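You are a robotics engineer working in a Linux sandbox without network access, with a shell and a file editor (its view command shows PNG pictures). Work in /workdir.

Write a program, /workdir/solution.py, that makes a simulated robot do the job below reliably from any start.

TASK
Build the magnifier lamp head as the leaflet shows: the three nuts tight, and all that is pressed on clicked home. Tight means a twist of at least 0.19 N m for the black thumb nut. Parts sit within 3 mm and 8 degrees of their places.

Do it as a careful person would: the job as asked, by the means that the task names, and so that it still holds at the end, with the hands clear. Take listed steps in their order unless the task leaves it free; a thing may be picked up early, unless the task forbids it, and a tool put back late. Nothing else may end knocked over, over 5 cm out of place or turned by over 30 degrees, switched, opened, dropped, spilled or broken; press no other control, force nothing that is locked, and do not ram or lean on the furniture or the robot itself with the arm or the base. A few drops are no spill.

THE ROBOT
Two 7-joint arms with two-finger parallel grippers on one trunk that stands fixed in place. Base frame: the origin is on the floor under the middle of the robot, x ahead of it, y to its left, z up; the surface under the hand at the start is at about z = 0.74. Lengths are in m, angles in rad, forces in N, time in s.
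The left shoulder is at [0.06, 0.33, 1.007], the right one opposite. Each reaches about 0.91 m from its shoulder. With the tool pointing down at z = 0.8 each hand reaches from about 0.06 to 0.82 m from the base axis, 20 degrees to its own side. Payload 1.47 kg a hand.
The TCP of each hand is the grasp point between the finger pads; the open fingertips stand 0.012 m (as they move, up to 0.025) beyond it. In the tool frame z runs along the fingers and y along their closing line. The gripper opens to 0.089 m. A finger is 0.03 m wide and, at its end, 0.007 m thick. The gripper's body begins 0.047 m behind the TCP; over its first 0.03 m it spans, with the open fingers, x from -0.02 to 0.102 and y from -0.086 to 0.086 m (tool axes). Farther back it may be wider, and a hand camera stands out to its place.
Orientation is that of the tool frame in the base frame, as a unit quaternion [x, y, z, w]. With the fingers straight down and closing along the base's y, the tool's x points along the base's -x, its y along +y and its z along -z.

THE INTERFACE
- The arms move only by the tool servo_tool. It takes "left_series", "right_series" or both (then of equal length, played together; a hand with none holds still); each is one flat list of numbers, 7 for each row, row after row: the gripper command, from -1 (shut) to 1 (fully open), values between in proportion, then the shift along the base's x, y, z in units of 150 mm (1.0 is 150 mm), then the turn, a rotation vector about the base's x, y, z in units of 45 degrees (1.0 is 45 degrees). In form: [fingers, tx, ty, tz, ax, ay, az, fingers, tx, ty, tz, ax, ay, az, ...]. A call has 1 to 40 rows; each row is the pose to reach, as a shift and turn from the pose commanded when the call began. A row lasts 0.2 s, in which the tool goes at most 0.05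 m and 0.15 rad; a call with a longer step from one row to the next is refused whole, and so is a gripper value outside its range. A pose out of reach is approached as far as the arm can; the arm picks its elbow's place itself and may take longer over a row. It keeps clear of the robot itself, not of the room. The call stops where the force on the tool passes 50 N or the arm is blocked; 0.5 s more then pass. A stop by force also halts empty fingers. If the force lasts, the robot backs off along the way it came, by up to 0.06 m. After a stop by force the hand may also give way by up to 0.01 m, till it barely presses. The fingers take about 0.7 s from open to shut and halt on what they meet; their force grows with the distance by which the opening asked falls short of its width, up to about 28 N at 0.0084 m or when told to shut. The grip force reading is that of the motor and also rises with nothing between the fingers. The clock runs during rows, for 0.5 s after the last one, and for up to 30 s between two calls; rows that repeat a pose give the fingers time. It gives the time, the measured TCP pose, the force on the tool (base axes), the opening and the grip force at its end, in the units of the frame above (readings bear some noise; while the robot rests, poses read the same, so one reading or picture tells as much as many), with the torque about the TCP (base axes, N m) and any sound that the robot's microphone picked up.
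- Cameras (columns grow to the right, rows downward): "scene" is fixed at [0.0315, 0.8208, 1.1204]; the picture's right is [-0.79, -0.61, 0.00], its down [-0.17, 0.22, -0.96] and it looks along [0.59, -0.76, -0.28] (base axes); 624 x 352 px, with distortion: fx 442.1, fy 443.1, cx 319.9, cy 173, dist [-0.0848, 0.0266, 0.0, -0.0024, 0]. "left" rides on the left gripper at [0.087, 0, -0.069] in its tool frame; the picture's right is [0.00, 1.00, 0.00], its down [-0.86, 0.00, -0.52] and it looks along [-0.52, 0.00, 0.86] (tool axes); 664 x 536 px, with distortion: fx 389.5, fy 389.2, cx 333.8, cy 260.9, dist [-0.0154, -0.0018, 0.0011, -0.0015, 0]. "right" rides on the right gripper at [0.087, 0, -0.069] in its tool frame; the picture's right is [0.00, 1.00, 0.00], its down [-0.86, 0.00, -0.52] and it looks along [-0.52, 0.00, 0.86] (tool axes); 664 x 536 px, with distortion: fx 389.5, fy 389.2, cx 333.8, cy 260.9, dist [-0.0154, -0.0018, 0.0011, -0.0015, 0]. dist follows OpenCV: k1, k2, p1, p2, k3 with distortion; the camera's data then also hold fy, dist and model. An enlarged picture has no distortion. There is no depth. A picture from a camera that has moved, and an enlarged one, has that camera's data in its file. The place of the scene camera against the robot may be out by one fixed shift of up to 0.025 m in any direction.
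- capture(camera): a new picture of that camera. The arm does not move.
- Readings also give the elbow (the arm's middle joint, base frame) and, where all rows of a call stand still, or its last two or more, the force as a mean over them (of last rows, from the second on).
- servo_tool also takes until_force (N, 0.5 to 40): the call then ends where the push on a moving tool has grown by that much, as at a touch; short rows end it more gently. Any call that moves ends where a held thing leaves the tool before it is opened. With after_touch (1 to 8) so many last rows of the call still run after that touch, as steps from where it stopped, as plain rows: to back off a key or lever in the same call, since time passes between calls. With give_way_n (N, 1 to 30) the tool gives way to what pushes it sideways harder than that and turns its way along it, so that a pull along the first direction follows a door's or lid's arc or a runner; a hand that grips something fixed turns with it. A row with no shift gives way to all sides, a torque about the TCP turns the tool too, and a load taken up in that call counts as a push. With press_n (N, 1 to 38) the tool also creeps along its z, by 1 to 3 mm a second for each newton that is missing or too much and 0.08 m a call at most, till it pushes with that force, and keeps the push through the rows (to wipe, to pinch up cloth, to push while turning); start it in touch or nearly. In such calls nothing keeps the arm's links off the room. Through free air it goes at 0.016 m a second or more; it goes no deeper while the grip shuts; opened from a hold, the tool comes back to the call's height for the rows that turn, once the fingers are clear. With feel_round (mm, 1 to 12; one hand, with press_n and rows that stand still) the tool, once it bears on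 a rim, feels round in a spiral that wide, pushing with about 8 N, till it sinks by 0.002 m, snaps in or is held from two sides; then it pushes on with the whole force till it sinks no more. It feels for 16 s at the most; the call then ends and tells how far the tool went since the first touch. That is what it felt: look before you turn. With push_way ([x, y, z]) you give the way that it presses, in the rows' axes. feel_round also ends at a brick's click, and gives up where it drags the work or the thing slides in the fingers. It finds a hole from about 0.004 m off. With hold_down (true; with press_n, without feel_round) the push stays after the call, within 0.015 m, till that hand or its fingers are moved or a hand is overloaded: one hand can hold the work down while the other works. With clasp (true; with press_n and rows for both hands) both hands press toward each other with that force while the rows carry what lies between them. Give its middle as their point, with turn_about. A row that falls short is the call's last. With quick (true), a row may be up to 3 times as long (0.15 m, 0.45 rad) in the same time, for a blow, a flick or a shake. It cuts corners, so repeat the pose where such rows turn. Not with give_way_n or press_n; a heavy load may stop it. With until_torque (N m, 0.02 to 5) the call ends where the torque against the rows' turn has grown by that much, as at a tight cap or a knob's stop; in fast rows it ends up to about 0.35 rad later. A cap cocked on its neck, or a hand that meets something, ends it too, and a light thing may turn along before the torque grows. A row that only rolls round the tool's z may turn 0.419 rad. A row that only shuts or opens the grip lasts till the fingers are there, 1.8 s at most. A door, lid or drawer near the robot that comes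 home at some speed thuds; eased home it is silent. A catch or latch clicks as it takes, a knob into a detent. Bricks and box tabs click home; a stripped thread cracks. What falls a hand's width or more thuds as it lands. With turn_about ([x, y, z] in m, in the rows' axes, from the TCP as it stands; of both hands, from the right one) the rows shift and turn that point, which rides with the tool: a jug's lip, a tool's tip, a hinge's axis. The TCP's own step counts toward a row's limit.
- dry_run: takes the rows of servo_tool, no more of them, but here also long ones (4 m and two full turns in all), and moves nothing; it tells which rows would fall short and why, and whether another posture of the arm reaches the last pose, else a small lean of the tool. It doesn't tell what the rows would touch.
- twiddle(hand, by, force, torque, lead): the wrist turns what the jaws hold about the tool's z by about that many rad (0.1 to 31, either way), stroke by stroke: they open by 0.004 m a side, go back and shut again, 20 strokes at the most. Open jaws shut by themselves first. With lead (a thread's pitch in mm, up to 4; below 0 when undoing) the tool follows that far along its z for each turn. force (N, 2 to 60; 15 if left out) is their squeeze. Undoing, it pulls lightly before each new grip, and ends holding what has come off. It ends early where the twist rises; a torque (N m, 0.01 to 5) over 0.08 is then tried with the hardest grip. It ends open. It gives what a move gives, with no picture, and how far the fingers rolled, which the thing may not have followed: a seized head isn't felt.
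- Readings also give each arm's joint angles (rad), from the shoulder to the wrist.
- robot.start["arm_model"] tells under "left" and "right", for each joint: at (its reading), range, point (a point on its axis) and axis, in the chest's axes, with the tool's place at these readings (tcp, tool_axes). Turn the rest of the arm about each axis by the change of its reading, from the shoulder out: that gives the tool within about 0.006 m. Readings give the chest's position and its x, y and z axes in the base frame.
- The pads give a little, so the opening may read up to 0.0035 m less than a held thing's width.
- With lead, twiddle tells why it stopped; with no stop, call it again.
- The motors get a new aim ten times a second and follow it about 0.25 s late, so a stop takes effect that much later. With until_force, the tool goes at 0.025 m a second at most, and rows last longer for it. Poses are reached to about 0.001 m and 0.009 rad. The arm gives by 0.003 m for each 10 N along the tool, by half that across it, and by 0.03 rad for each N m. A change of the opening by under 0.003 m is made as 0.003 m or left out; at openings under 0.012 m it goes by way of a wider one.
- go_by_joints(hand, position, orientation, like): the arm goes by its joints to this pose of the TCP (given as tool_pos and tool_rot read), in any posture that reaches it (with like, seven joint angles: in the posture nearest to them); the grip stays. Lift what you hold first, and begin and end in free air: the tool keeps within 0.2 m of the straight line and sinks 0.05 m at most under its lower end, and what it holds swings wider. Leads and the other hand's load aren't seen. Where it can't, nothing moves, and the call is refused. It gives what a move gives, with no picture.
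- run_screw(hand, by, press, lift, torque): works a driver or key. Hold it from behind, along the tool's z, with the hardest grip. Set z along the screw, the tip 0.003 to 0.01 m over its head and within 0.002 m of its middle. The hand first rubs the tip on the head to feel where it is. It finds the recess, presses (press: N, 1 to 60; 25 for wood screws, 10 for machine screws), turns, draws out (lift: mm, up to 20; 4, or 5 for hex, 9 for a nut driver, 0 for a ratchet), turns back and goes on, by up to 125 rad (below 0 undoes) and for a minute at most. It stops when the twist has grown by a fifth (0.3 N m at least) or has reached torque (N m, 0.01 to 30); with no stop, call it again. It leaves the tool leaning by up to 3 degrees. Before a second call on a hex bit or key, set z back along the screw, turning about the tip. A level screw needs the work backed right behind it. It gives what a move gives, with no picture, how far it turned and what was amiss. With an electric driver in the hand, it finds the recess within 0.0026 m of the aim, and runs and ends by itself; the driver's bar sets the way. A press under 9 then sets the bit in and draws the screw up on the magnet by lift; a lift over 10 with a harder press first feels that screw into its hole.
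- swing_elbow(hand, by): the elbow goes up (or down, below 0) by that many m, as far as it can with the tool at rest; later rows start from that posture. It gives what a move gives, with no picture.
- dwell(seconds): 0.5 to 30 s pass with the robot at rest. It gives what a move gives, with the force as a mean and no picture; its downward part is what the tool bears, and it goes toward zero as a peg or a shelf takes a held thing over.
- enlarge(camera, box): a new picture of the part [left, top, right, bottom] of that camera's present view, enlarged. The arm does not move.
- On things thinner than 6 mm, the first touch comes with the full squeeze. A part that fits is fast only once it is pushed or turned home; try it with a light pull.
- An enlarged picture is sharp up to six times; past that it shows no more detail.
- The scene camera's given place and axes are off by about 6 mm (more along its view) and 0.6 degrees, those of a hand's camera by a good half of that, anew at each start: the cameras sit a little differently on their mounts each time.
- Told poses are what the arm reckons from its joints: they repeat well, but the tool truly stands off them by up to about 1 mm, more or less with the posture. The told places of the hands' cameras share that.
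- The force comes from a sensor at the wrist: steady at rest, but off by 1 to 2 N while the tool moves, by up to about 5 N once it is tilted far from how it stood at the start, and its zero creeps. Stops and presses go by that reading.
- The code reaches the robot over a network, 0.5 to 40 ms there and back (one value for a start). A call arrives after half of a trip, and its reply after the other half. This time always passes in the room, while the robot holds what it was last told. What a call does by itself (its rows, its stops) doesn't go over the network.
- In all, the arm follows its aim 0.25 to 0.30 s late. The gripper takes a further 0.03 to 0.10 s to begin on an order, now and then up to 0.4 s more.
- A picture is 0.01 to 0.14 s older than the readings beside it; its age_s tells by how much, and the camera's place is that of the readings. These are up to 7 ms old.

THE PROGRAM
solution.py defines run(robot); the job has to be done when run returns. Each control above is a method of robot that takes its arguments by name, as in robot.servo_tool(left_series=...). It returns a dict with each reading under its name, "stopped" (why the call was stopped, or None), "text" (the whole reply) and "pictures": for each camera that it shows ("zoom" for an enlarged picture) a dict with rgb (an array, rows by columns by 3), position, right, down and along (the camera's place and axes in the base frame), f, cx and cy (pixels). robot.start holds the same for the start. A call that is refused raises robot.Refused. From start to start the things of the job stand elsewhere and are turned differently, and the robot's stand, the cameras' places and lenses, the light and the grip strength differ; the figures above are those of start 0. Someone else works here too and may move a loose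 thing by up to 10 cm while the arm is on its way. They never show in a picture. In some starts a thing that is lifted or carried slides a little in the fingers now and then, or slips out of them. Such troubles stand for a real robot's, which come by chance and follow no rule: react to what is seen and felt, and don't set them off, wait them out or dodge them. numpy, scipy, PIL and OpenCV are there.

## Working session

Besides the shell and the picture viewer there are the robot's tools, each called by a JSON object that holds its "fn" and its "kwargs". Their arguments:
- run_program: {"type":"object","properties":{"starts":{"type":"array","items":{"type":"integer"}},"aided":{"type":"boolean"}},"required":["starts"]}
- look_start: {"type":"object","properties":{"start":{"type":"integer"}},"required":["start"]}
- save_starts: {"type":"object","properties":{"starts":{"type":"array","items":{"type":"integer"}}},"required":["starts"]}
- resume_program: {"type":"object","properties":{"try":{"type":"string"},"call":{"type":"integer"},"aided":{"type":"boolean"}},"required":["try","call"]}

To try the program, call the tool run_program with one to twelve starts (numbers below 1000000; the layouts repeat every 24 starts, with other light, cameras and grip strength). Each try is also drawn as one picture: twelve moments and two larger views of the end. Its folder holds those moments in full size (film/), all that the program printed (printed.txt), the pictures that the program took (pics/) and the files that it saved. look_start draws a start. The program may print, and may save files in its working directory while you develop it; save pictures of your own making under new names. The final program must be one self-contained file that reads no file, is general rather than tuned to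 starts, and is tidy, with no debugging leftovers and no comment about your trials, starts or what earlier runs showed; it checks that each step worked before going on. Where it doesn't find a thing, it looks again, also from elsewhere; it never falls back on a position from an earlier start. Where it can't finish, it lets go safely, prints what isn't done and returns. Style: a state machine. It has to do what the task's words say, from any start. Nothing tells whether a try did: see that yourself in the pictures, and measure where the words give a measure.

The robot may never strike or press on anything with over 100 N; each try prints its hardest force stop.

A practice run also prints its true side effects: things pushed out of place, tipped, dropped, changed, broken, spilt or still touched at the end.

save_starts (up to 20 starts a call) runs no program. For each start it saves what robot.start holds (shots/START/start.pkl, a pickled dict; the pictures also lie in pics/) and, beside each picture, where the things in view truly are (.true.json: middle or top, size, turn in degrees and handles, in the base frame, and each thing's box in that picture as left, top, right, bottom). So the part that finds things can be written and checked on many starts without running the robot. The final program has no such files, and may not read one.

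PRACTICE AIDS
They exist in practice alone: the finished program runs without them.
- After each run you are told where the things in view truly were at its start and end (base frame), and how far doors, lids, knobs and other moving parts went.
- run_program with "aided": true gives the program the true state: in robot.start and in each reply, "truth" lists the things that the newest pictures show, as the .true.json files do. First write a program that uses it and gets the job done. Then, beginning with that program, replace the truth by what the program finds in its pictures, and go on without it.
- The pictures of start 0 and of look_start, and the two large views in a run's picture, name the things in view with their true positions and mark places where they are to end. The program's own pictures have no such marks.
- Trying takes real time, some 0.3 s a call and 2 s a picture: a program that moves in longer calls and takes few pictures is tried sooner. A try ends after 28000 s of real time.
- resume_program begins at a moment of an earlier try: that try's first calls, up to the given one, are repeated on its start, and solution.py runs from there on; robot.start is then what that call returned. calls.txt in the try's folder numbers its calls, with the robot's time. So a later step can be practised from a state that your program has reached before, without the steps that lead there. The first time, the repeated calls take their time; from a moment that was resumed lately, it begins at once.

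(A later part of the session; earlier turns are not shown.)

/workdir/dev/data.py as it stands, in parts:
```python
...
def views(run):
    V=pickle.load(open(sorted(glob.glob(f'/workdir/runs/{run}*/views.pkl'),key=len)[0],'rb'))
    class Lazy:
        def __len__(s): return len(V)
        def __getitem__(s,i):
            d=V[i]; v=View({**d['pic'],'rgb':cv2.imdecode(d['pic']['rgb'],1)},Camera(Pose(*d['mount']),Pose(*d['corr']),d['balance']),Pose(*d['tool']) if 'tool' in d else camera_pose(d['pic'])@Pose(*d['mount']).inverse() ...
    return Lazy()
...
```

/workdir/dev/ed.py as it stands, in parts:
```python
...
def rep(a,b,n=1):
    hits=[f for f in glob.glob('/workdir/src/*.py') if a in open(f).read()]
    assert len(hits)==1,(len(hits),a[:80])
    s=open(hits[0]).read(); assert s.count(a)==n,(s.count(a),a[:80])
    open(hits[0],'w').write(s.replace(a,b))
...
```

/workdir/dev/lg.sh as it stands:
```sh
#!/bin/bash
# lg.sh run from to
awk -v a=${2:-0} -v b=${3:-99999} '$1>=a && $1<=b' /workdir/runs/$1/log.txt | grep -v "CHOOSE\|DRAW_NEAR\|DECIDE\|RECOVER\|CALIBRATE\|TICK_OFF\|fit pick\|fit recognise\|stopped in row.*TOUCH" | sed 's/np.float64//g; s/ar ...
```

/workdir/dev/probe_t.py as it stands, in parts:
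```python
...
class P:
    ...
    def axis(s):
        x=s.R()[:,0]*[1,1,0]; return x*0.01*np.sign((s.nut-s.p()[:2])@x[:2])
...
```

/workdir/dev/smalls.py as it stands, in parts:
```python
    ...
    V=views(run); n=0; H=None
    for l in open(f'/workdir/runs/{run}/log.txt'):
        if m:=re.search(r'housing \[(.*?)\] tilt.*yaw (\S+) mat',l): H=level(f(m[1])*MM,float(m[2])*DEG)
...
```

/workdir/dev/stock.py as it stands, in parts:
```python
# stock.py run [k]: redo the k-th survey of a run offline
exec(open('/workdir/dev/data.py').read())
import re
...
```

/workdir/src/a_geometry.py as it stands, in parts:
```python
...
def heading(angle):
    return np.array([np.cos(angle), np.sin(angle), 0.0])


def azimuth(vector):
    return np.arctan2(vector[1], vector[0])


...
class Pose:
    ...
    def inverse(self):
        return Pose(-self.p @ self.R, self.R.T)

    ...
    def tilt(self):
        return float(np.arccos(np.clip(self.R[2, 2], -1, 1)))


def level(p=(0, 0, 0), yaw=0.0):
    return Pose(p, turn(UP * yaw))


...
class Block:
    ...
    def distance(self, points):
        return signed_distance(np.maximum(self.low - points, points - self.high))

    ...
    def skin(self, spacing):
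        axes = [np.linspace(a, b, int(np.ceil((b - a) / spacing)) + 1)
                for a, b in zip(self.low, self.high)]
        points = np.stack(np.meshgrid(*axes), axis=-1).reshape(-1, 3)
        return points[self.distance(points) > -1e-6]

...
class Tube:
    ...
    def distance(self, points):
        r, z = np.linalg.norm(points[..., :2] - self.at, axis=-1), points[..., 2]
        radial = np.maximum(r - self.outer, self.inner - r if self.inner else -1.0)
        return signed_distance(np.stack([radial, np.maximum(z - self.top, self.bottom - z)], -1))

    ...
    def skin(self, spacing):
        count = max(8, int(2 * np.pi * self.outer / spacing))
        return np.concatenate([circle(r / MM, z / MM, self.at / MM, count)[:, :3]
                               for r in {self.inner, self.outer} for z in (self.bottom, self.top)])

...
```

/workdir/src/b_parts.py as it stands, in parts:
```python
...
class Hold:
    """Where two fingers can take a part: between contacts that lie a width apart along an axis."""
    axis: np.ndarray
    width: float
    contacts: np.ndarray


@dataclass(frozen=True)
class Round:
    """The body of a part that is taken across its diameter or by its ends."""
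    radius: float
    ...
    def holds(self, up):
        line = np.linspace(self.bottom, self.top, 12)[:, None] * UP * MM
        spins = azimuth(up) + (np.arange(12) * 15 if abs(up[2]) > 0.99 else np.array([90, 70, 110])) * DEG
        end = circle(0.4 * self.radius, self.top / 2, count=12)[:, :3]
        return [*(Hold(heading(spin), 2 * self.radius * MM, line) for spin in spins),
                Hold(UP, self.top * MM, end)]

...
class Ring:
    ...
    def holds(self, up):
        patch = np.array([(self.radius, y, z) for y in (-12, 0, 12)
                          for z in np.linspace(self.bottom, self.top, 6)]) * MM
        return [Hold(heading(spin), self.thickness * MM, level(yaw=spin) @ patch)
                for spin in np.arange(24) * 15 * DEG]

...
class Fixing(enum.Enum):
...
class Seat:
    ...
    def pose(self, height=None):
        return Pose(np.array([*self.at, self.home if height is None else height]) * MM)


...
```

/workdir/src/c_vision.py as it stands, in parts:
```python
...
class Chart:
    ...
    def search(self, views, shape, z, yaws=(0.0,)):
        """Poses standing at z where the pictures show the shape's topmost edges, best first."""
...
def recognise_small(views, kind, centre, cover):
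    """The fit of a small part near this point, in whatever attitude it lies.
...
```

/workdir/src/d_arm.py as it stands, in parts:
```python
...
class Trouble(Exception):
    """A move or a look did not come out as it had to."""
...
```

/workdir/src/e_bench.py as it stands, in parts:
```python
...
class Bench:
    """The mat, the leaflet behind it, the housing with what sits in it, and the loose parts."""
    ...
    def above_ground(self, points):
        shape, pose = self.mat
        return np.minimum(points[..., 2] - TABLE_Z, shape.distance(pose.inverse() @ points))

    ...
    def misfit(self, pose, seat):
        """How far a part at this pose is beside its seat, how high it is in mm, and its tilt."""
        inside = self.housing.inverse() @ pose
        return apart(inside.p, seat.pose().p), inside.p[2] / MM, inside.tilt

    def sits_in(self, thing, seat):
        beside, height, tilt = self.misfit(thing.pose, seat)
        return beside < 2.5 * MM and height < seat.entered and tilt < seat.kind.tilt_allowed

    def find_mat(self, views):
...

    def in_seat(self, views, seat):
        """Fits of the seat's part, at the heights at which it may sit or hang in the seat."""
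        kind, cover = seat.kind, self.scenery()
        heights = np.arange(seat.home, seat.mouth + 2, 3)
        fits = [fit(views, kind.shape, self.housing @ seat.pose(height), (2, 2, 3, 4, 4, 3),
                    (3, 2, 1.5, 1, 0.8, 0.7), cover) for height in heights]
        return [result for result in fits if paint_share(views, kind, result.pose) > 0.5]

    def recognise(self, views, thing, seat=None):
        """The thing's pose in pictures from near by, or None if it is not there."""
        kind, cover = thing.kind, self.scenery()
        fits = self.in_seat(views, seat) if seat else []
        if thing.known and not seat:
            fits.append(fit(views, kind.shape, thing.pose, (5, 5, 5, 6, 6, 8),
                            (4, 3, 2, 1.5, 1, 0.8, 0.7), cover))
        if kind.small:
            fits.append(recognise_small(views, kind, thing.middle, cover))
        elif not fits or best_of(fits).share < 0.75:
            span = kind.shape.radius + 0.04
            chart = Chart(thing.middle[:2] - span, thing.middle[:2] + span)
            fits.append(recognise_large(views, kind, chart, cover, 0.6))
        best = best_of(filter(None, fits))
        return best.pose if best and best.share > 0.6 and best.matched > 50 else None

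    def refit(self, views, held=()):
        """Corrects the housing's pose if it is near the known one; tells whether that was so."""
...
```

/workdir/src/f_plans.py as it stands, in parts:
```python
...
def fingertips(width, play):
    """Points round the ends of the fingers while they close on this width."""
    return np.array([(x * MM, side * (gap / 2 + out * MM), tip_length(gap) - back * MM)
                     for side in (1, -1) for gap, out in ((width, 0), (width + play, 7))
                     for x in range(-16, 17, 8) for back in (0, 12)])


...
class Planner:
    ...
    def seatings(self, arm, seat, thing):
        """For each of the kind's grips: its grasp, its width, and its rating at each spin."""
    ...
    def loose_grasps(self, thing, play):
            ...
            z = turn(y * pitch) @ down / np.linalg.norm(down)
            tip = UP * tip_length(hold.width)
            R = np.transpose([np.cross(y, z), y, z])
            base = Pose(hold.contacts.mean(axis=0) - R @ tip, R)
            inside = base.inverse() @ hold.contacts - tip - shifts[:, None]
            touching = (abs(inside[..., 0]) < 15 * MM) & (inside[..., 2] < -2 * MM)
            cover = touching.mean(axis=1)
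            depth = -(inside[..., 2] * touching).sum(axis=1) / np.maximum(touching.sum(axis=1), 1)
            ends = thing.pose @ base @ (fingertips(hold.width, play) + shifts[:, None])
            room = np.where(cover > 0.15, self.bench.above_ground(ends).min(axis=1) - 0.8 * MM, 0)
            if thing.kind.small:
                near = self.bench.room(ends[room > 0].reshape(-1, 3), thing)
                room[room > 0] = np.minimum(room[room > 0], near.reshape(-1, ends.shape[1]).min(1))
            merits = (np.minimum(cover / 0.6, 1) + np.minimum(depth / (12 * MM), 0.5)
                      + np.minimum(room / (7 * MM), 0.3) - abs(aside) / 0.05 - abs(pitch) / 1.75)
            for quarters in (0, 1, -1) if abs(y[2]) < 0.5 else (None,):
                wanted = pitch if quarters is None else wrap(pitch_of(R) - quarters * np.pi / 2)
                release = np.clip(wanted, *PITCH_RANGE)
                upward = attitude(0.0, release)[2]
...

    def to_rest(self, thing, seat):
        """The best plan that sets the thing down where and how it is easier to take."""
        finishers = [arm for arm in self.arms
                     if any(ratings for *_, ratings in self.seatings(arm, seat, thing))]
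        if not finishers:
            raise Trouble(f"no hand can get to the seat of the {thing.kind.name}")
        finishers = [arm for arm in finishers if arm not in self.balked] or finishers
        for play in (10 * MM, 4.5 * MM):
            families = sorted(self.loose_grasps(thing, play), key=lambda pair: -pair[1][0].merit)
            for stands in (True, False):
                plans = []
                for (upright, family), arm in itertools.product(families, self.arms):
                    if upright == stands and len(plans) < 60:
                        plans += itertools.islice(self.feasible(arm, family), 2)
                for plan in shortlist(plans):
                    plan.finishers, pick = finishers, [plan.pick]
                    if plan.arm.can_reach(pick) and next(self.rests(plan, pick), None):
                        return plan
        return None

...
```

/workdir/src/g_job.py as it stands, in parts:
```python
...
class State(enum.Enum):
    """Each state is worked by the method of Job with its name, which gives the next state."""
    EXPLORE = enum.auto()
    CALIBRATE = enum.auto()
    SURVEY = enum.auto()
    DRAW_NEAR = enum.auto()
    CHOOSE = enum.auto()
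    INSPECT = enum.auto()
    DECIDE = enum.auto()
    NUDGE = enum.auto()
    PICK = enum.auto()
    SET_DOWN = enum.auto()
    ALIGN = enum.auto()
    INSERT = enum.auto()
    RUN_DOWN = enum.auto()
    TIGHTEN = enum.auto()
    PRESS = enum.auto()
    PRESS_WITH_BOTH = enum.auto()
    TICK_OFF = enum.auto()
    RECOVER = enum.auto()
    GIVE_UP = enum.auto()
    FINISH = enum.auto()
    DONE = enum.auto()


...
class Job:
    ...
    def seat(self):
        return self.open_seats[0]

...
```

```bash
cd /workdir; cat src/c_vision.py
```

```text
# ---------------------------------------------------------------------------------------------
# Pictures, and fitting shapes to them
# ---------------------------------------------------------------------------------------------

def tip_length(gap):
    """How far the fingertips stand beyond the TCP at this opening."""
    return np.sqrt(0.055 ** 2 - (gap / 2 - 0.00895) ** 2) - 0.03004


def fingers(gap):
    half, tip = gap / 2 / MM, tip_length(gap) / MM
    return Shape([block for side in (1, -1) for block in (
        Block((-16, side * half, tip - 39), (16, side * (half + 7), tip)),
        Block((-8, side * (half + 7), tip - 39), (8, side * (half + 13), tip - 8)),
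        Block((-18, side * max(half - 16, 0), -47), (18, side * (half + 32), tip - 39)))])


def camera_pose(picture):
    axes = np.transpose([picture["right"], picture["down"], picture["along"]])
    return Pose(picture["position"], Rotation.from_matrix(axes).as_matrix())


@dataclass
class Camera:
    """A hand's camera: its told mount, the correction to that, and its white balance."""
    mount: Pose
    correction: Pose = field(default_factory=Pose)
    balance: object = 1.0


class View:
    """One picture of a hand's camera, with the camera's corrected pose.

    The camera's place is reckoned from the tool's, so that the two share their errors.
    """

    def __init__(self, picture, camera, tool, gap):
        self.rgb, self.balance, self.tool, self.gap = picture["rgb"], camera.balance, tool, gap
        self.f, self.c = picture["f"], np.array([picture["cx"], picture["cy"]])
        axes = camera_pose(picture).R
        self.told = Pose(tool.p + axes @ camera.mount.R.T @ camera.mount.p, axes)
        self.camera = self.told @ camera.correction

    def tone(self):
        return cv2.GaussianBlur(np.sqrt(self.rgb.astype(np.float32) + 4), (0, 0), 0.7)

    def hsv(self):
        smooth = cv2.GaussianBlur((self.rgb * self.balance / 255).astype(np.float32), (0, 0), 1)
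        return cv2.cvtColor(smooth, cv2.COLOR_RGB2HSV)

    def painted(self, paint):
        """1 for the pixels of this colour."""
        hue, saturation, value = cv2.split(self.hsv)
        brightness = value / np.percentile(value[::4, ::4], 60)
        return ((abs(wrap(hue - paint.hue, 360)) < paint.spread)
                & (paint.saturation[0] <= saturation) & (saturation <= paint.saturation[1])
                & (paint.brightness[0] <= brightness) & (brightness <= paint.brightness[1])
                ).astype(np.float32)

    def project(self, points):
        local = (points - self.camera.p) @ self.camera.R
        return local[..., :2] / np.maximum(local[..., 2:], 1e-3) * self.f + self.c

    def depth(self, points):
        return (points - self.camera.p) @ self.camera.R[:, 2]

    def rays(self, pixels):
        flat = (np.asarray(pixels, float) - self.c) / self.f
        return np.concatenate([flat, np.ones_like(flat[..., :1])], axis=-1) @ self.camera.R.T

    def planes(self, pixels, normals):
        """The normals of the planes through the camera and lines in the picture."""
        offset = -(normals * (pixels - self.c)).sum(axis=-1, keepdims=True) / self.f
        planes = np.concatenate([normals, offset], axis=-1) @ self.camera.R.T
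        return planes / np.linalg.norm(planes, axis=-1, keepdims=True)

    def shows(self, points, cover=()):
        """Which points are in the frame and hidden by neither the fingers nor the cover."""
        pixels = self.project(points)
        shown = np.all((pixels > 4) & (pixels < np.array(self.rgb.shape[1::-1]) - 5), axis=1)
        for shape, pose in [(fingers(self.gap), self.tool), *cover]:
            inward = pose.inverse()
            shown &= ~shape.hides(inward @ points, inward @ self.camera.p)
        return shown

    def unobstructed(self):
        """1 for the pixels that look past the fingers."""
        height, width = self.rgb.shape[:2]
        pixels = np.stack(np.meshgrid(np.arange(2, width, 4), np.arange(2, height, 4)), axis=-1)
        shown = self.shows(self.camera.p + 0.3 * self.rays(pixels.reshape(-1, 2)))
        mask = cv2.erode(shown.reshape(pixels.shape[:2]).astype(np.float32), np.ones((5, 5)))
        return cv2.resize(mask, (width, height), interpolation=cv2.INTER_NEAREST)

    def sample(self, image, pixels):
        pixels = pixels.astype(np.float32)
        return cv2.remap(image, pixels[..., 0], pixels[..., 1], cv2.INTER_LINEAR)


def outline(view, points, count=48):
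    """Rows of a point and its tangent, spread evenly round the outline of a convex hull."""
    pixels = view.project(points)
    order = cv2.convexHull(pixels.astype(np.float32), returnPoints=False)[:, 0]
    order = np.append(order, order[0])
    run = np.concatenate([[0], np.cumsum(np.linalg.norm(np.diff(pixels[order], axis=0), axis=1))])
    stations = (np.arange(count) + 0.5) / count * run[-1]
    side = np.searchsorted(run, stations) - 1
    a, b = points[order[side]], points[order[side + 1]]
    share = (stations - run[side]) / (run[side + 1] - run[side])
    return np.hstack([a + share[:, None] * (b - a),
                      (b - a) / np.linalg.norm(b - a, axis=1, keepdims=True)])


def trace(view, shape, pose, window, cover=()):
    """Seeks the picture's edges within a window of the shape's visible ones.

    Gives the shape's points, the planes through the camera in which their edges were seen,
    and for each whether an edge was seen at all.
    """
    edges = np.hstack([pose @ shape.edges[:, :3], shape.edges[:, 3:] @ pose.R.T])
    eye = pose.inverse() @ view.camera.p
    grazed = np.abs(eye[2] - shape.edges[:, 2]) < np.sin(10 * DEG) * np.linalg.norm(eye)
    edges = edges[~grazed & ~shape.hides(shape.edges[:, :3], eye)]
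    if shape.hull is not None:
        edges = np.vstack([edges, outline(view, pose @ shape.hull)])
    edges = edges[view.shows(edges[:, :3], cover)]
    if not len(edges):
        return np.zeros((0, 3)), np.zeros((0, 3)), np.zeros(0, bool)
    points = edges[:, :3]
    pixels = view.project(points)
    along = view.project(points + 1e-4 * edges[:, 3:]) - pixels
    along /= np.linalg.norm(along, axis=1, keepdims=True) + 1e-12
    normals = along[:, ::-1] * (1, -1)
    spacing = np.maximum(window * view.f / view.depth(points), 1.5) / 10
    offsets = spacing[:, None] * np.arange(-11, 12)
    middle = pixels[:, None] + offsets[..., None] * normals[:, None]
    reach = np.maximum(spacing, 0.8)[:, None, None] * normals[:, None]
    change = sum(view.sample(view.tone, middle + reach + aside * along[:, None])
                 - view.sample(view.tone, middle - reach + aside * along[:, None])
                 for aside in (-1.5, 0, 1.5))
    strength = np.linalg.norm(change, axis=2) / 3
    before, at, after = strength[:, :-2], strength[:, 1:-1], strength[:, 2:]
    merit = np.sqrt(at) * ((at >= before) & (at >= after) & (at > 0.3))
    best = (merit * np.exp(-0.5 * (np.arange(-10, 11) / 7) ** 2)).argmax(axis=1)
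    pick = np.arange(len(points)), best
    fraction = 0.5 * (before - after)[pick] / np.minimum((before - 2 * at + after)[pick], -1e-6)
    found = pixels + (spacing * (best - 10 + np.clip(fraction, -1, 1)))[:, None] * normals
    return points, view.planes(found, normals), merit[pick] > 0


@dataclass
class Fit:
    pose: Pose
    matched: int
    visible: int

    @property
    def share(self):
        return self.matched / max(self.visible, 1)

    @property
    def merit(self):
        return self.matched - 0.5 * self.visible


def best_of(fits):
    return max(fits, key=lambda result: result.merit, default=None)


def fit(views, shape, pose, freedom, windows, cover=(), axes=np.eye(3)):
    """Moves the shape until its edges lie on those of the pictures.

    freedom says how far it may be from the given pose, in mm along and in degrees about the
    given axes; windows are the widths in mm within which edges are sought, round after round.
    """
    freedom = np.multiply(freedom, [MM] * 3 + [DEG] * 3)
    both = np.kron(np.eye(2), axes)
    stiffness = both @ np.diag(1 / np.square(freedom)) @ both.T
    moved = np.zeros(6)
    for window in np.multiply(windows, MM):
        traces = [trace(view, shape, pose, window, cover) for view in views]
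        points, planes, seen = (np.concatenate(column) for column in zip(*traces))
        eyes = np.repeat([view.camera.p for view in views], [len(t[0]) for t in traces], axis=0)
        misses = (planes * (points - eyes)).sum(axis=1)
        slopes = np.hstack([planes, np.cross(points - pose.p, planes)])
        step = np.zeros(6)
        for _ in range(4):
            scale = 0.3 * window
            weights = seen / (1 + ((misses + slopes @ step) / scale) ** 2) ** 2 / (3 * scale) ** 2
            step = -np.linalg.solve(slopes.T * weights @ slopes + stiffness,
                                    slopes.T * weights @ misses + stiffness @ moved)
        pose, moved = pose.nudged(step), moved + step
    return Fit(pose, int((seen & (np.abs(misses + slopes @ step) < 0.5 * window)).sum()), len(seen))


def calibrate(views, pose, cover):
    """How a camera truly sits on its mount, from views all round the housing at this pose.

    Gives the correction to the camera's told pose and the housing's pose, or None.
    """
    sights = []
    for view in views:
        result = find_housing([view], pose, cover, loose=True)
        if result:
            moved = [(shape, result.pose @ pose.inverse() @ at) for shape, at in cover]
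            points, planes, seen = trace(view, HOUSING, result.pose, 0.8 * MM, moved)
            sights.append((view.told, result.pose.inverse() @ points[seen],
                           planes[seen] @ view.camera.R))
    if len(sights) < len(views) - 1:
        return None

    def unpack(x):
        return Pose(x[:3], turn(x[3:6])), pose.nudged(np.array([x[6], x[7], 0, 0, 0, x[8]]))

    def misses(x):
        correction, housing = unpack(x)
        sways = x[9:].reshape(-1, 3)
        rows = [(planes * ((told.shifted(sway) @ correction).inverse() @ housing @ points))
                .sum(axis=1) / (0.3 * MM) for (told, points, planes), sway in zip(sights, sways)]
        return np.concatenate([*rows, x[:3] / (5 * MM), x[3:6] / (0.5 * DEG), x[9:] / (0.4 * MM)])

    solution = least_squares(misses, np.zeros(9 + 3 * len(sights)), x_scale=1e-3)
    return unpack(least_squares(misses, solution.x, x_scale=1e-3, loss="soft_l1").x)


class Chart:
    """A level grid over a stretch of the bench, onto which pictures are laid."""

    CELL = 1.5 * MM

    def __init__(self, low, high):
        self.low = np.array(low[:2], float)
        self.x, self.y = np.meshgrid(*(np.arange(a, b, self.CELL) for a, b in zip(low, high)))

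    def points(self, z):
        return np.stack([self.x, self.y, np.full_like(self.x, z)], axis=-1)

    def blend(self, views, z, images):
        """The mean over the views of an image of each, as it falls on the plane at z."""
        total, count = 0.0, 0.0
        for view, image in zip(views, images):
            pixels = view.project(self.points(z))
            shown = view.sample(view.unobstructed, pixels)
            total, count = total + view.sample(image, pixels) * shown, count + shown
        return total / np.maximum(count, 1)

    def grain(self, views, z):
        """Edges at the height z, as complex numbers whose angle is twice that of the edge."""
        total, count = 0.0, 0.0
        for view in views:
            pixels = view.project(self.points(z))
            shown = cv2.erode(view.sample(view.unobstructed, pixels), np.ones((3, 3)))
            tone = view.sample(view.tone, pixels)
            slope = cv2.Sobel(tone, cv2.CV_32F, 1, 0) + 1j * cv2.Sobel(tone, cv2.CV_32F, 0, 1)
            tensor = (slope ** 2).sum(axis=2)
            total, count = total - shown * tensor / (np.abs(tensor) + 8), count + shown
        return total / np.maximum(count, 1)

    def peaks(self, score, least, spacing, most=6):
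        score = np.where(score >= cv2.dilate(score, np.ones((7, 7))), score, -np.inf)
        for _ in range(most):
            index = np.unravel_index(score.argmax(), score.shape)
            if score[index] < least:
                return
            yield np.array([self.x[index], self.y[index]]), index
            score[np.hypot(self.x - self.x[index], self.y - self.y[index]) < spacing] = -np.inf

    def search(self, views, shape, z, yaws=(0.0,)):
        """Poses standing at z where the pictures show the shape's topmost edges, best first."""
        edges = shape.crest
        grain = self.grain(views, z + edges[0, 2])
        half = int(np.linalg.norm(edges[:, :2], axis=1).max() / self.CELL) + 4
        scores = []
        for yaw in yaws:
            cells = np.round((level(yaw=yaw) @ edges[:, :3])[:, :2] / self.CELL).astype(int) + half
            stencil = np.zeros((2 * half + 1,) * 2, complex)
            np.add.at(stencil, (cells[:, 1], cells[:, 0]),
                      np.exp(2j * (np.arctan2(edges[:, 4], edges[:, 3]) + yaw)) / len(edges))
            scores.append(sum(cv2.filter2D(part(grain).astype(np.float32), -1, part(stencil),
                                           borderType=cv2.BORDER_CONSTANT)
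                              for part in (np.real, np.imag)))
        return [level((*place, z), yaws[np.array(scores)[(slice(None), *index)].argmax()])
                for place, index in self.peaks(np.max(scores, axis=0), 0.15, 0.03)]

    def search_askew(self, views, shape, yaws):
        """The same for a shape that may lean on other things: two poses for each attitude."""
        edges, layer, (rows, columns) = shape.crest, 5 * MM, self.x.shape
        reach = np.linalg.norm(edges[:, :2], axis=1).max()
        pad = int(shape.radius / self.CELL) + 12
        grains = np.array([np.pad(self.grain(views, MAT_Z + i * layer), pad) for i in range(26)],
                          np.complex64)
        leans = [0 * UP] + [ring * 9 * MM / reach * heading(i * np.pi / 3 / ring)
                            for ring in (1, 2, 3) for i in range(6 * ring)]
        found = []
        for R in (turn(lean) @ turn(UP * yaw) for lean, yaw in itertools.product(leans, yaws)):
            foot = (shape.points @ R[2]).min()
            cells = (edges[:, :3] @ R.T - UP * foot) / (self.CELL, self.CELL, layer) + (pad, pad, 0)
            ways = np.exp(-2j * azimuth(R @ edges[:, 3:].T)).astype(np.complex64)
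            score = sum((grains[k:k + 9, j:j + rows:2, i:i + columns:2] * way).real
                        for (i, j, k), way in zip(np.round(cells).astype(int), ways))
            for _ in range(2):
                k, j, i = np.unravel_index(score.argmax(), score.shape)
                place = self.x[2 * j, 2 * i], self.y[2 * j, 2 * i], MAT_Z + k * layer - foot
                found.append((score[k, j, i], Pose(place, R)))
                score[:, max(j - 8, 0):j + 9, max(i - 8, 0):i + 9] = -np.inf
        return [pose for _, pose in sorted(found, key=lambda pair: -pair[0])]


def find_housing(views, near, cover=(), loose=False, radius=0.02):
    """The housing's fit within a radius of this pose; cover is what sits in it there.

    A loose fit allows for a camera that is not calibrated yet.
    """
    freedom = (10, 10, 10, 1, 1, 12) if loose else (10, 10, 1.5, 0.2, 0.2, 12)
    chart = Chart(near.p[:2] - radius - 0.105, near.p[:2] + radius + 0.105)
    heights = MAT_Z + MM * np.array([0, -4, 4, -8, 8] if loose else [0, -2, 2])
    centres = [chart.search(views, HOUSING, z)[:2] for z in heights]
    centres = filter(None, itertools.chain(*itertools.zip_longest(*centres)))
    fits = []
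    for swing, centre in itertools.product((0, 5, -5, 10, -10, 16, -16, 22, -22), centres):
        pose = level(centre.p, near.yaw + swing * DEG)
        moved = [(shape, pose @ near.inverse() @ at) for shape, at in cover]
        fits.append(fit(views, HOUSING, pose, freedom, (5, 4, 3, 2, 1.5, 1, 0.8, 0.8), moved))
        if fits[-1].share > 0.66:
            break
    best = best_of(fits)
    return best if best and best.share > 0.55 and best.matched > 100 else None


def blob(view, paint, centre, radius):
    """The border pixels of the patch of this colour that lies in a ball about the centre."""
    middle, reach = view.project(centre), view.f * radius / view.depth(centre)
    disc = cv2.circle(np.zeros(view.rgb.shape[:2], np.uint8), middle.astype(int), int(reach), 1, -1)
    brush = cv2.getStructuringElement(cv2.MORPH_ELLIPSE, (2 * int(reach / 22) + 1,) * 2)
    mask = cv2.morphologyEx(disc * view.painted(paint).astype(np.uint8), cv2.MORPH_CLOSE, brush)
    mask = cv2.morphologyEx(mask, cv2.MORPH_OPEN, brush)
    borders = cv2.findContours(mask, cv2.RETR_EXTERNAL, cv2.CHAIN_APPROX_SIMPLE)[0]
    border = max(borders, key=lambda b: cv2.contourArea(cv2.convexHull(b)), default=None)
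    if border is None or cv2.contourArea(cv2.convexHull(border)) < 0.25 * reach ** 2:
        return None
    return border[:, 0].astype(float)


def all_attitudes(spins):
    """Turns that point a part's top in all directions, with each of these spins about it."""
    height = np.linspace(1, -1, 240)
    tops = [np.sqrt(1 - z * z) * heading(2.39996 * i) + z * UP for i, z in enumerate(height)]
    return np.array([turn(turn_onto(UP, top)) for top in tops])[:, None] @ spins


def candidates(views, kind, centre):
    """Poses, with their tops in different directions, that fill the coloured patch in each view."""
    shape, middle = kind.shape, kind.shape.middle
    hull = shape.hull - middle
    spins = np.arange(12 if kind.symmetry else 1) * 15 * DEG
    attitudes = all_attitudes(np.array([turn(UP * spin) for spin in spins])).reshape(-1, 3, 3)
    ways = np.array([heading(angle)[:2] for angle in np.arange(20) * np.pi / 10])
    for margin in (9 * MM, 3 * MM):
        planes, levels = [], []
        for view in views:
            border = blob(view, kind.paint, centre, np.linalg.norm(hull, axis=1).max() + margin)
            if border is None:
                return []
            planes.append(view.planes(border[(border @ ways.T).argmax(axis=0)], ways))
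            levels.append(planes[-1] @ view.camera.p)
        planes = np.concatenate(planes)
        room = np.concatenate(levels) - ((planes @ attitudes) @ hull.T).max(axis=2)
        weights = np.ones_like(room)
        for scale in np.array([4, 2, 1, 1]) * MM:
            weighted = planes.T * weights[:, None]
            centres = np.linalg.solve(weighted @ planes + 1e-6 * np.eye(3),
                                      weighted @ room[..., None])[..., 0]
            weights = 1 / (1 + ((room - centres @ planes.T) / scale) ** 2)
        order = np.argsort(-weights.sum(axis=1))
        centre = centres[order[0]]
    poses = []
    while len(order):
        R = attitudes[order[0]]
        poses.append(Pose(centres[order[0]] - R @ middle, R))
        order = order[attitudes[order, :, 2] @ R[:, 2] < np.cos(22 * DEG)]
    return poses


def recognise_small(views, kind, centre, cover):
    """The fit of a small part near this point, in whatever attitude it lies.

    A shadow may pass for its colour and mislead the first guesses, so more follow a poor fit.
    """
    def fitted(poses, windows=(2, 1.5, 1, 0.7, 0.7)):
        return sorted((fit(views, kind.shape, pose, (5, 5, 5, 17, 17, 17), windows, cover)
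                       for pose in poses), key=lambda result: -result.merit)

    turns = [turn((angle * DEG, 0, 0)) for angle in (0, 180, *[90, -90] * bool(kind.symmetry))]
    pivots = [kind.shape.middle + UP * rise * MM for rise in (0, 2)]
    steps = np.array(list(itertools.product((-2, 0, 2), (-2, 0, 2), (-2, 0, 2)))) * MM
    guesses, fits = candidates(views, kind, centre), []
    for batch in (guesses[:14], guesses[14:]):
        rough = fitted(batch)
        fits += fitted((result.pose @ Pose(pivot - R @ pivot, R) for result in rough[:2]
                        for R in turns for pivot in pivots), (3, 2, 1.5, 1, 0.7, 0.7))
        for result in [best_of(fits), *rough[:4]]:
            if result and best_of(fits).share < 0.8:
                fits += fitted(map(result.pose.shifted, steps))
        if not fits or best_of(fits).share >= 0.8:
            break
    return best_of(fits)


def fit_held(view, kind, expected):
    """The fit of a held part.  A ring shows enough to be found where it has slid in the pads."""
    still = fit([view], kind.shape, expected, (1, 0.5, 1, 1, 4, 1), (1.5, 1, 0.7, 0.7),
                axes=view.tool.R)
    if still.share > 0.75 or not isinstance(kind.body, Ring):
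        return still
    (_, across, down), pad = view.tool.R.T, view.tool @ (UP * 0.015)
    fits = []
    for x, z, angle in itertools.product((0, -2, 2, -4, 4, -6, 6), (0, -3, 3, 6), (0, -8, 8)):
        pose = expected.shifted(-pad) @ level(yaw=x / kind.body.radius)
        pose = Pose(pad + down * z * MM, turn(across * angle * DEG)) @ pose
        fits.append(fit([view], kind.shape, pose, (4,) * 6, (2, 1.5, 1, 0.7, 0.7)))
    return best_of([still, *(result for result in fits if result.share > 0.8)])


def paint_share(views, kind, pose):
    """How much of the part's top has the part's colour in the pictures, were it at this pose."""
    points = pose @ kind.shape.solids[0].lid()
    samples = np.concatenate([view.sample(view.painted(kind.paint), view.project(points)[None])[0]
                              [view.shows(points)] for view in views])
    return samples.mean() if len(samples) else 0.0


def recognise_large(views, kind, chart, cover, enough, allowed=lambda pose: True):
    """The best fit on the chart of a large part that has its colour.

    It is sought flat on the mat, and askew if that does not give a fit with enough of a share.
    """
    yaws = np.arange(36 if kind.symmetry == 2 else 1) * 5 * DEG
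    spins = np.arange(12 if kind.symmetry == 3 else 1) * 10 * DEG

    def fitted(pose):
        return fit(views, kind.shape, pose, (7, 7, 6, 7, 7, 10), (6, 5, 4, 3, 2, 1.5, 1, 0.8, 0.8),
                   cover)

    def best_from(poses):
        poses = (pose for pose in poses if allowed(pose) and paint_share(views, kind, pose) > 0.2)
        fits = [result for result in map(fitted, itertools.islice(poses, 24))
                if paint_share(views, kind, result.pose) > 0.5]
        return best_of(fitted(result.pose @ level(yaw=spin)) for spin in spins
                       for result in sorted(fits, key=lambda result: -result.merit)[:2])

    flat = best_from(chart.search(views, kind.shape, MAT_Z, yaws))
    if flat and flat.share > enough:
        return flat
    return best_of(filter(None, [flat, best_from(chart.search_askew(views, kind.shape, yaws[::2]))]))
```

```bash
cd /workdir; for r in $(ls runs | grep -E '^03[4-8]'); do awk -v r=$r '/ INSERT /{k=$3} / touch 3/ && /height/ && (k=="cushion"||k=="magnifier"||k=="clamp"||k=="diffuser"){print k, $NF, prev ~ /TOUCH|changed by/ ? "stop":"none", $(NF-2)} {prev=$0}' runs/$r/log.txt; done | sort | awk '{a[$1]=a[$1]" "$2"/"substr($3,1,1)} END{for(k in a) print k, a[k]}'; dev/lg.sh 038_start0 370 560 160 | grep -v "fit refit" | head -40; sed -n 1,259p src/a_geometry.py | grep -n "def \|class " | tr '\n' ';' | cut -c1-1500
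```

```text
diffuser  22.6/s 22.9/s 22.9/s 23.0/s 23.4/s 23.9/s
magnifier  16.9/s 16.9/s 16.9/s 17.0/n 17.0/s 17.1/s 17.1/s 17.4/s 17.4/s 17.4/s 17.6/s
clamp  31.9/s 32.1/s 32.2/s 32.3/s 32.4/s 32.6/s 32.6/s 32.7/s 32.7/s 33.2/s 35.0/s 35.4/s 35.5/s 35.7/s 35.7/s 35.7/s 35.8/s 35.8/s 35.9/s 36.0/s 36.0/s 36.1/s 36.1/s 36.3/s 36.3/s 36.3/s
cushion  15.8/s 15.9/s 16.1/s 16.2/s 16.3/s 16.4/s 16.6/s 16.7/s 16.7/s 16.9/s 16.9/s 17.0/s 17.3/s 17.5/s
 375.9 fit see_hold [67] 118/123 moved [-0.3 -0. -0.2] [-0.1 -0. 0.5] 0.0s TRUE [618. 57. 811.] T0 y-91.0 seen [608.3 57.4 811.4]
 375.9 INSERT clamp ring #330 r tw 17/21 e 1.18 [ 0.5 0.2 -0.2]
 391.0 touch 3 [573. 78.1 814.9] [-0.3 0.1 0.8] height 35.4
 391.9 INSPECT clamp ring #345 r tw 17/22 e 1.17 [ 0.5 0.2 -0.2]
 402.5 recognise clamp ring [69, 70, 71] (([607.8, 57.8, 789.8]), 3.6, (-0.6)) was [608.1 58.1 791.8] TRUE [618. 58. 790.] T4 y-91.0 0.4s
 402.5 plan right merit 4.78 w 6 pick [572.1 77.2 813. ] pitch 4 twist 22 spin 0.0 rest None 0.7s
 402.5 PICK clamp ring #356 r tw -110/-115 e 1.17 [ 0.7 -0.2 0.2]
 426.1 ALIGN clamp ring #375 r tw 16/22 e 1.20 [ 0.5 0.2 -0.2]
 431.3 fit see_hold [74] 119/124 moved [ 0.4 -0. -0.2] [-0.2 -0.1 -0.2] 0.0s TRUE [618. 59. 810.] T0 y-90.0 seen [608. 59. 810.7]
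 431.3 INSERT clamp ring #383 r tw 16/21 e 1.18 [ 0.5 0.2 -0.2]
 444.5 touch 3 [573.4 78.8 815.3] [ 0.4 -0.1 0.6] height 35.7
 445.5 INSPECT clamp ring #396 r tw 16/21 e 1.17 [ 0.5 0.2 -0.2]
 456.7 recognise clamp ring [76, 77, 78] (([607.8, 57.7, 789.7]), 3.6, (-0.5)) was [608.4 58.5 792. ] TRUE [618. 58. 790.] T4 y-90.0 0.4s
 456.7 plan right merit 4.78 w 6 pick [572. 77.1 812.9] pitch 4 twist 22 spin 0.0 rest None 0.7s
 456.7 PICK clamp ring #407 r tw -111/-115 e 1.17 [ 0.7 -0.2 0.2]
 476.7 ALIGN clamp ring #422 r tw 16/22 e 1.20 [ 0.5 0.2 -0.2]
 482.1 fit see_hold [81] 116/123 moved [-0.1 0. -0.2] [-0.1 0.2 0.6] 0.0s TRUE [618. 58. 811.] T0 y-91.0 seen [608.1 58.2 811.4]
 482.1 INSERT clamp ring #430 r tw 16/21 e 1.18 [ 0.5 0.2 -0.2]
 499.5 touch 3 [572.5 78.3 814.6] [-0.4 -0.5 0.7] height 35.5
 500.4 INSPECT clamp ring #448 r tw 16/22 e 1.17 [ 0.5 0.2 -0.2]
 510.8 recognise clamp ring [83, 84, 85] (([607.5, 58.1, 789.9]), 3.6, (-0.2)) was [607.9 58.4 792. ] TRUE [618. 58. 790.] T4 y-90.0 0.4s
 510.8 plan right merit 4.78 w 6 pick [571.5 77.4 812.9] pitch 4 twist 22 spin 0.0 rest None 0.8s
 510.8 PICK clamp ring #459 r tw -111/-115 e 1.17 [ 0.7 -0.2 0.2]
 527.5 ALIGN clamp ring #470 r tw 16/22 e 1.20 [ 0.5 0.3 -0.2]
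 532.8 fit see_hold [88] 121/127 moved [ 0.1 -0.1 -0. ] [0.2 0. 0.3] 0.0s TRUE [617. 58. 809.] T1 y-91.0 seen [607.3 58.3 809.7]
 532.8 INSERT clamp ring #478 r tw 16/21 e 1.18 [ 0.5 0.2 -0.2]
 544.9 touch 3 [572.4 78.2 815.5] [-0.7 -0.2 0.5] height 35.7
 545.8 INSPECT clamp ring #489 r tw 16/22 e 1.17 [ 0.5 0.2 -0.2]
 556.1 recognise clamp ring [90, 91, 92] (([607.6, 57.4, 789.9]), 3.6, (-0.2)) was [607.7 58.1 792. ] TRUE [618. 57. 790.] T4 y-90.0 0.4s
 556.1 plan right merit 4.78 w 6 pick [571.7 76.5 813.1] pitch 4 twist 22 spin 0.0 rest None 0.7s
 556.1 PICK clamp ring #500 r tw -111/-115 e 1.17 [ 0.7 -0.2 0.2]
29:def turn(vector):;33:def turn_vector(matrix):;37:def turn_onto(a, b):;44:def heading(angle):;48:def azimuth(vector):;52:def wrap(angle, period=2 * np.pi):;56:def apart(a, b):;61:class Pose:;64:    def __init__(self, p=(0, 0, 0), R=np.eye(3)):;68:    def __matmul__(self, other):;73:    def inverse(self):;76:    def shifted(self, by):;79:    def at_height(self, z):;82:    def nudged(self, step):;87:    def yaw(self):;91:    def tilt(self):;95:def level(p=(0, 0, 0), yaw=0.0):;99:def attitude(yaw, pitch=0.0):;104:def lean_and_yaw(R):;110:def pitch_of(R):;114:def slab(start, step, low, high):;121:def signed_distance(beyond):;126:class Block:;129:    def __init__(self, low, high):;132:    def distance(self, points):;135:    def crossed(self, starts, steps):;139:    def skin(self, spacing):;145:    def lid(self):;149:class Tube:;152:    def __init__(self, inner, outer, bottom, top, at=(0, 0)):;157:    def distance(self, points):;162:    def crossed(self, starts, steps):;174:    def skin(self, spacing):;179:    def lid(self):;183:def walls(at, half_x, half_y, thickness, top):;191:def circle(radius, z, at=(0, 0), count=48, arc=(0, 360)):;199:def segment(a, b, count):;205:def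 rectangle(half_x, half_y, z, at=(0, 0), count=8):;211:def lathed(*profile):;216:def rounded_box(x, y, z, radius):;225:class Shape:;228:    def __init__(self, solids, edges=(), hull=None):;233:    def distance(self, points):;236:    def hides(self, points, eye):;241:    def skin(self, spacing):;245:    def point
```

```bash
cd /workdir; python3 - <<'E'
import re,glob
out={}
for f in sorted(glob.glob('runs/0[23]*/log.txt')):
    L=open(f).read().replace('np.float64','').replace('array','').split('\n'); hz=None
    for i,l in enumerate(L):
        m=re.search(r'fit refit.* at \[(.*?)\]',l)
        if m: H=[float(x) for x in m[1].split()]
        m=re.search(r'recognise (cushion|magnifier|clamp).*?\(\(\[(.*?)\]\), (\S+),',l)
        if m and 'fit refit' in ''.join(L[max(0,i-3):i]):
            p=[float(x) for x in m[2].split(',')]
            out.setdefault(m[1],[]).append((round(p[2]-H[2]-{'cushion':12.5,'magnifier':24.5,'clamp':38.25}[m[1]],1),float(m[3]),round(((p[0]-H[0])**2+(p[1]-H[1])**2)**.5,1)))
for k,v in out.items(): print(k,' '.join(f'{a}/{b}/{c}' for a,b,c in v))
E
sed -n 225,259p src/a_geometry.py
```

```text
cushion 0.0/0.1/0.6 -0.3/0.6/0.5 0.0/0.1/0.1 -0.1/0.1/0.5 -0.2/0.3/0.7 -0.2/0.2/0.3 -0.1/0.1/0.8 0.0/0.6/0.5 20.3/1.2/77.9 10.2/24.1/13.5 -0.1/0.5/0.5 -0.2/0.3/0.7 -0.1/0.2/0.7 20.0/1.5/82.3 15.8/35.0/21.0 -0.1/0.4/0.6 0.0/0.2/0.3 -0.2/0.2/0.3 -0.1/0.1/0.7 0.0/0.1/0.4 0.0/0.3/0.5 -0.1/0.1/0.6 -0.1/0.0/0.6 -0.1/0.1/0.4 0.0/0.2/0.7 -0.1/0.4/0.5
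magnifier 0.0/0.1/0.8 -0.2/0.2/0.8 -0.1/0.2/0.7 -0.2/0.1/0.7 -0.2/0.4/0.6 0.0/0.1/0.8 -0.2/0.3/0.6 -0.1/0.2/0.4 9.4/33.9/20.3 -0.3/0.3/0.3 0.0/0.3/0.4 10.1/35.3/22.1 10.1/35.3/22.1 -0.2/0.1/0.4 -0.1/0.1/0.4 -0.1/0.0/0.3 -0.1/0.5/0.1 -0.1/0.2/0.3 -0.1/0.1/0.6 -0.1/0.1/0.5 -0.2/0.4/0.5 -0.1/0.3/0.4
clamp 0.2/0.1/0.6 0.1/0.3/0.9 0.2/0.2/0.8 0.1/0.1/0.8 0.2/0.2/0.4 0.1/0.2/0.6 0.4/0.1/0.9 0.2/0.2/0.6 -5.0/17.1/44.3 0.1/0.1/0.6 0.4/0.5/0.6 7.6/11.1/21.9 7.9/11.1/22.0 -9.9/23.0/112.6 0.0/0.1/0.6 1.5/3.6/0.3 1.4/3.6/0.4 1.5/3.6/0.5 1.5/3.6/0.3 1.4/3.6/0.9 1.6/3.6/0.1 1.5/3.6/0.1 1.5/3.7/0.6 1.5/3.6/0.3 1.5/3.6/0.3 1.4/3.6/0.9 1.5/3.6/1.1 0.4/0.4/0.8 0.4/0.1/0.4 0.4/0.1/0.7 0.2/0.2/0.7 0.4/0.1/0.2 0.2/0.1/0.6
class Shape:
    """Solids, the edges that show on them, and points whose hull gives their outline."""

    def __init__(self, solids, edges=(), hull=None):
        self.solids = solids
        self.edges = np.concatenate([np.zeros((0, 6)), *edges])
        self.hull = hull

    def distance(self, points):
        return np.min([solid.distance(points) for solid in self.solids], axis=0)

    def hides(self, points, eye):
        steps = eye - points
        starts = points + steps * (1 * MM / np.linalg.norm(steps, axis=1, keepdims=True))
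        return np.any([solid.crossed(starts, steps) for solid in self.solids], axis=0)

    def skin(self, spacing):
        return np.concatenate([solid.skin(spacing) for solid in self.solids])

    def points(self):
        return self.skin(4 * MM) if self.hull is None else self.hull

    @property
    def crest(self):
        """The topmost edges."""
        return self.edges[self.edges[:, 2] > self.edges[:, 2].max() - 0.5 * MM]

    def middle(self):
        return UP * self.skin(0.05)[:, 2].max() / 2

    def radius(self):
        return float(np.linalg.norm(self.skin(0.05) - self.middle, axis=1).max())
```

```bash
cd /workdir; cat > /tmp/c.py <<'E'
import sys; ARGS=sys.argv[1:]; sys.argv=sys.argv[:1]
exec(open('/workdir/dev/data.py').read())
import re
for run in ARGS:
    V=views(run); L=open(f'/workdir/runs/{run}/log.txt').read().replace('np.float64','').replace('array','').split('\n'); out=[]
    yaw=float(re.search(r'housing \[.*?\] tilt.*?yaw (\S+)',next(l for l in L if ' stock [' in l))[1]); after=False; stop=''
    for i,l in enumerate(L):
        m=re.search(r'fit refit.* at \[(.*?)\]',l)
        if m: H=np.array([float(x) for x in m[1].split()])*MM
        if ' RUN_DOWN ' in l: after=True; stop=''
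        if 'STOP' in l: stop='S'
        m=re.search(r'recognise thumb nut (\[.*?\]) \(\(\[(.*?)\]',l)
        if m and after:
            after=False; vs=[V[n] for n in eval(m[1])]; b=Bench(level(H,yaw*DEG)); b.refit(vs)
            r=fit(vs,CLAMP.shape,b.housing@LEAFLET[2].pose(),(2,2,3,4,4,3),(3,2,1.5,1,.8,.7),[(HOUSING,b.housing)])
            be,h,t=b.misfit(r.pose,LEAFLET[2]); tr=[q['tilt'] for q in vs[0].d.get('truth') or [] if 'clamp' in q['name']]
            out.append(f"nut {float(m[2].split(',')[2])-H[2]*1e3-7:.1f}{stop} clamp {h:.1f} T{t/DEG:.1f}{tr}")
    print(run,' | '.join(out[:4]))
E
python3 /tmp/c.py 038_start5 038_start12 038_start13 038_start14 038_start15 038_start9 037_start12 037_start2 037_start6 034_start2 034_start6 2>&1 | cut -c1-220
```

```text
038_start5 nut 34.8 clamp 32.5 T0.5[0] | nut 35.1 clamp 32.2 T0.1[0] | nut 35.3 clamp 32.6 T0.6[0]
038_start12 nut 35.4 clamp 32.4 T0.1[0] | nut 34.6S clamp 32.6 T0.7[1] | nut 35.0 clamp 32.6 T0.4[0]
038_start13 nut 35.3 clamp 32.1 T0.2[0] | nut 35.4 clamp 32.1 T0.3[0] | nut 35.0 clamp 32.4 T0.3[0]
038_start14 nut 35.3 clamp 32.4 T0.2[0] | nut 35.1 clamp 32.5 T0.5[0] | nut 34.9 clamp 32.3 T0.1[0]
038_start15 nut 35.6 clamp 32.6 T0.5[0] | nut 35.0 clamp 32.2 T0.1[0]
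038_start9 nut 35.2 clamp 33.3 T3.3[4] | nut 39.3S clamp 34.3 T1.0[2] | nut 39.3S clamp 34.1 T0.6[2] | nut 39.0S clamp 33.5 T2.3[2]
037_start12 nut 34.9 clamp 33.3 T1.1[1]
037_start2 
037_start6 
034_start2 
034_start6 
```

```bash
cd /workdir; cp -r src src_bak_0240; cat dev/ed.py; cat > /tmp/e.py <<'E'
exec(open('/workdir/dev/ed.py').read())
# parts
rep('b_parts', '''    """Where two fingers can take a part: between contacts that lie a width apart along an axis."""
    axis: np.ndarray
    width: float
    contacts: np.ndarray
''', '''    """Where two fingers can take a part: between contacts that lie a width apart along an axis.

    Below the height floor the part itself is in their way.
    """
    axis: np.ndarray
    width: float
    contacts: np.ndarray
    floor: float = -np.inf
''')
rep('b_parts', '''        return [Hold(heading(spin), self.thickness * MM, level(yaw=spin) @ patch)
''', '''        return [Hold(heading(spin), self.thickness * MM, level(yaw=spin) @ patch, self.bottom * MM)
''')
rep('b_parts', '''        spins = azimuth(up) + (np.arange(12) * 15 if abs(up[2]) > 0.99 else np.array([90, 70, 110])) * DEG
''', '''        spins = azimuth(up) + np.array(range(0, 180, 15) if abs(up[2]) > 0.99 else (90, 70, 110)) * DEG
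''')
rep('b_parts', '''
    @property
    def tilt_allowed(self):
        return (8 if self.small else 3) * DEG
''', '''
    @property
    def stacked(self):
        """Whether it is one of the rings that lie loose on each other until the nuts hold them."""
        return self.fixing is Fixing.LAID
''')
# bench
rep('e_bench', '''        return beside < 2.5 * MM and height < seat.entered and tilt < seat.kind.tilt_allowed
''', '''        if seat.kind.stacked:
            return beside < 2.5 * MM and abs(height - seat.home) + 45 * tilt < 2.2
        return (beside < 2.5 * MM and height < seat.entered
                and tilt < (8 if seat.kind.small else 3) * DEG)
''')
rep('e_bench', '''            fits.append(recognise_small(views, kind, thing.middle, cover))
''', '''            result = recognise_small(views, kind, thing.middle, cover)
            if result and not self.buries(result.pose @ kind.shape.skin(2 * MM)):
                fits.append(result)
''')
rep('e_bench', '''    def in_seat(self, views, seat):
''', '''    def buries(self, points):
        """Whether any of the points lie deep in the housing's own body."""
        return HOUSING.distance(self.housing.inverse() @ points).min() < -3.3 * MM

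    def in_seat(self, views, seat):
''')
# plans
rep('f_plans', '''            ends = thing.pose @ base @ (fingertips(hold.width, play) + shifts[:, None])
            room = np.where(cover > 0.15, self.bench.above_ground(ends).min(axis=1) - 0.8 * MM, 0)
''', '''            tips = base @ (fingertips(hold.width, play) + shifts[:, None])
            ends = thing.pose @ tips
            above = np.minimum(self.bench.above_ground(ends), tips[..., 2] - hold.floor)
            room = np.where(cover > 0.15, above.min(axis=1) - 0.8 * MM, 0)
''')
rep('f_plans', '''    def to_rest(self, thing, seat):
        """The best plan that sets the thing down where and how it is easier to take."""
        finishers = [arm for arm in self.arms
                     if any(ratings for *_, ratings in self.seatings(arm, seat, thing))]
        if not finishers:
            raise Trouble(f"no hand can get to the seat of the {thing.kind.name}")
''', '''    def finishers(self, thing, seat):
        """The arms that can get to the seat with the thing."""
        return [arm for arm in self.arms
                if any(ratings for *_, ratings in self.seatings(arm, seat, thing))]

    def to_rest(self, thing, finishers):
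        """The best plan that sets the thing down where and how these arms can take it better."""
''')
E
python3 /tmp/e.py; awk 'length>100{print FILENAME": "FNR": "length}' src/*.py
```

```text
import glob
def rep(a,b,n=1):
    hits=[f for f in glob.glob('/workdir/src/*.py') if a in open(f).read()]
    assert len(hits)==1,(len(hits),a[:80])
    s=open(hits[0]).read(); assert s.count(a)==n,(s.count(a),a[:80])
    open(hits[0],'w').write(s.replace(a,b))
def between(a,b,new):
    hits=[f for f in glob.glob('/workdir/src/*.py') if a in open(f).read()]
    assert len(hits)==1,(len(hits),a[:80])
    s=open(hits[0]).read(); assert s.count(a)==1,a
    i=s.index(a); j=s.index(b,i+1) if b else len(s)
    open(hits[0],'w').write(s[:i]+new+s[j:])
src/b_parts.py: 63: 106
src/c_vision.py: 458: 101
src/f_plans.py: 186: 102
src/g_job.py: 255: 101
src/g_job.py: 449: 105Traceback (most recent call last):
  File "/tmp/e.py", line 3, in <module>
    rep('b_parts', '''    """Where two fingers can take a part: between contacts that lie a width apart along an axis."""
    ~~~^^^^^^^^^^^^^^^^^^^^^^^^^^^^^^^^^^^^^^^^^^^^^^^^^^^^^^^^^^^^^^^^^^^^^^^^^^^^^^^^^^^^^^^^^^^^^^^^^^^^^^^^^^^^^^^^^^
        axis: np.ndarray
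        ^^^^^^^^^^^^^^^^
    ...<9 lines>...
        floor: float = -np.inf
        ^^^^^^^^^^^^^^^^^^^^^^
    ''')
    ^^^^
  File "<string>", line 4, in rep
AssertionError: (0, 'b_parts')
```

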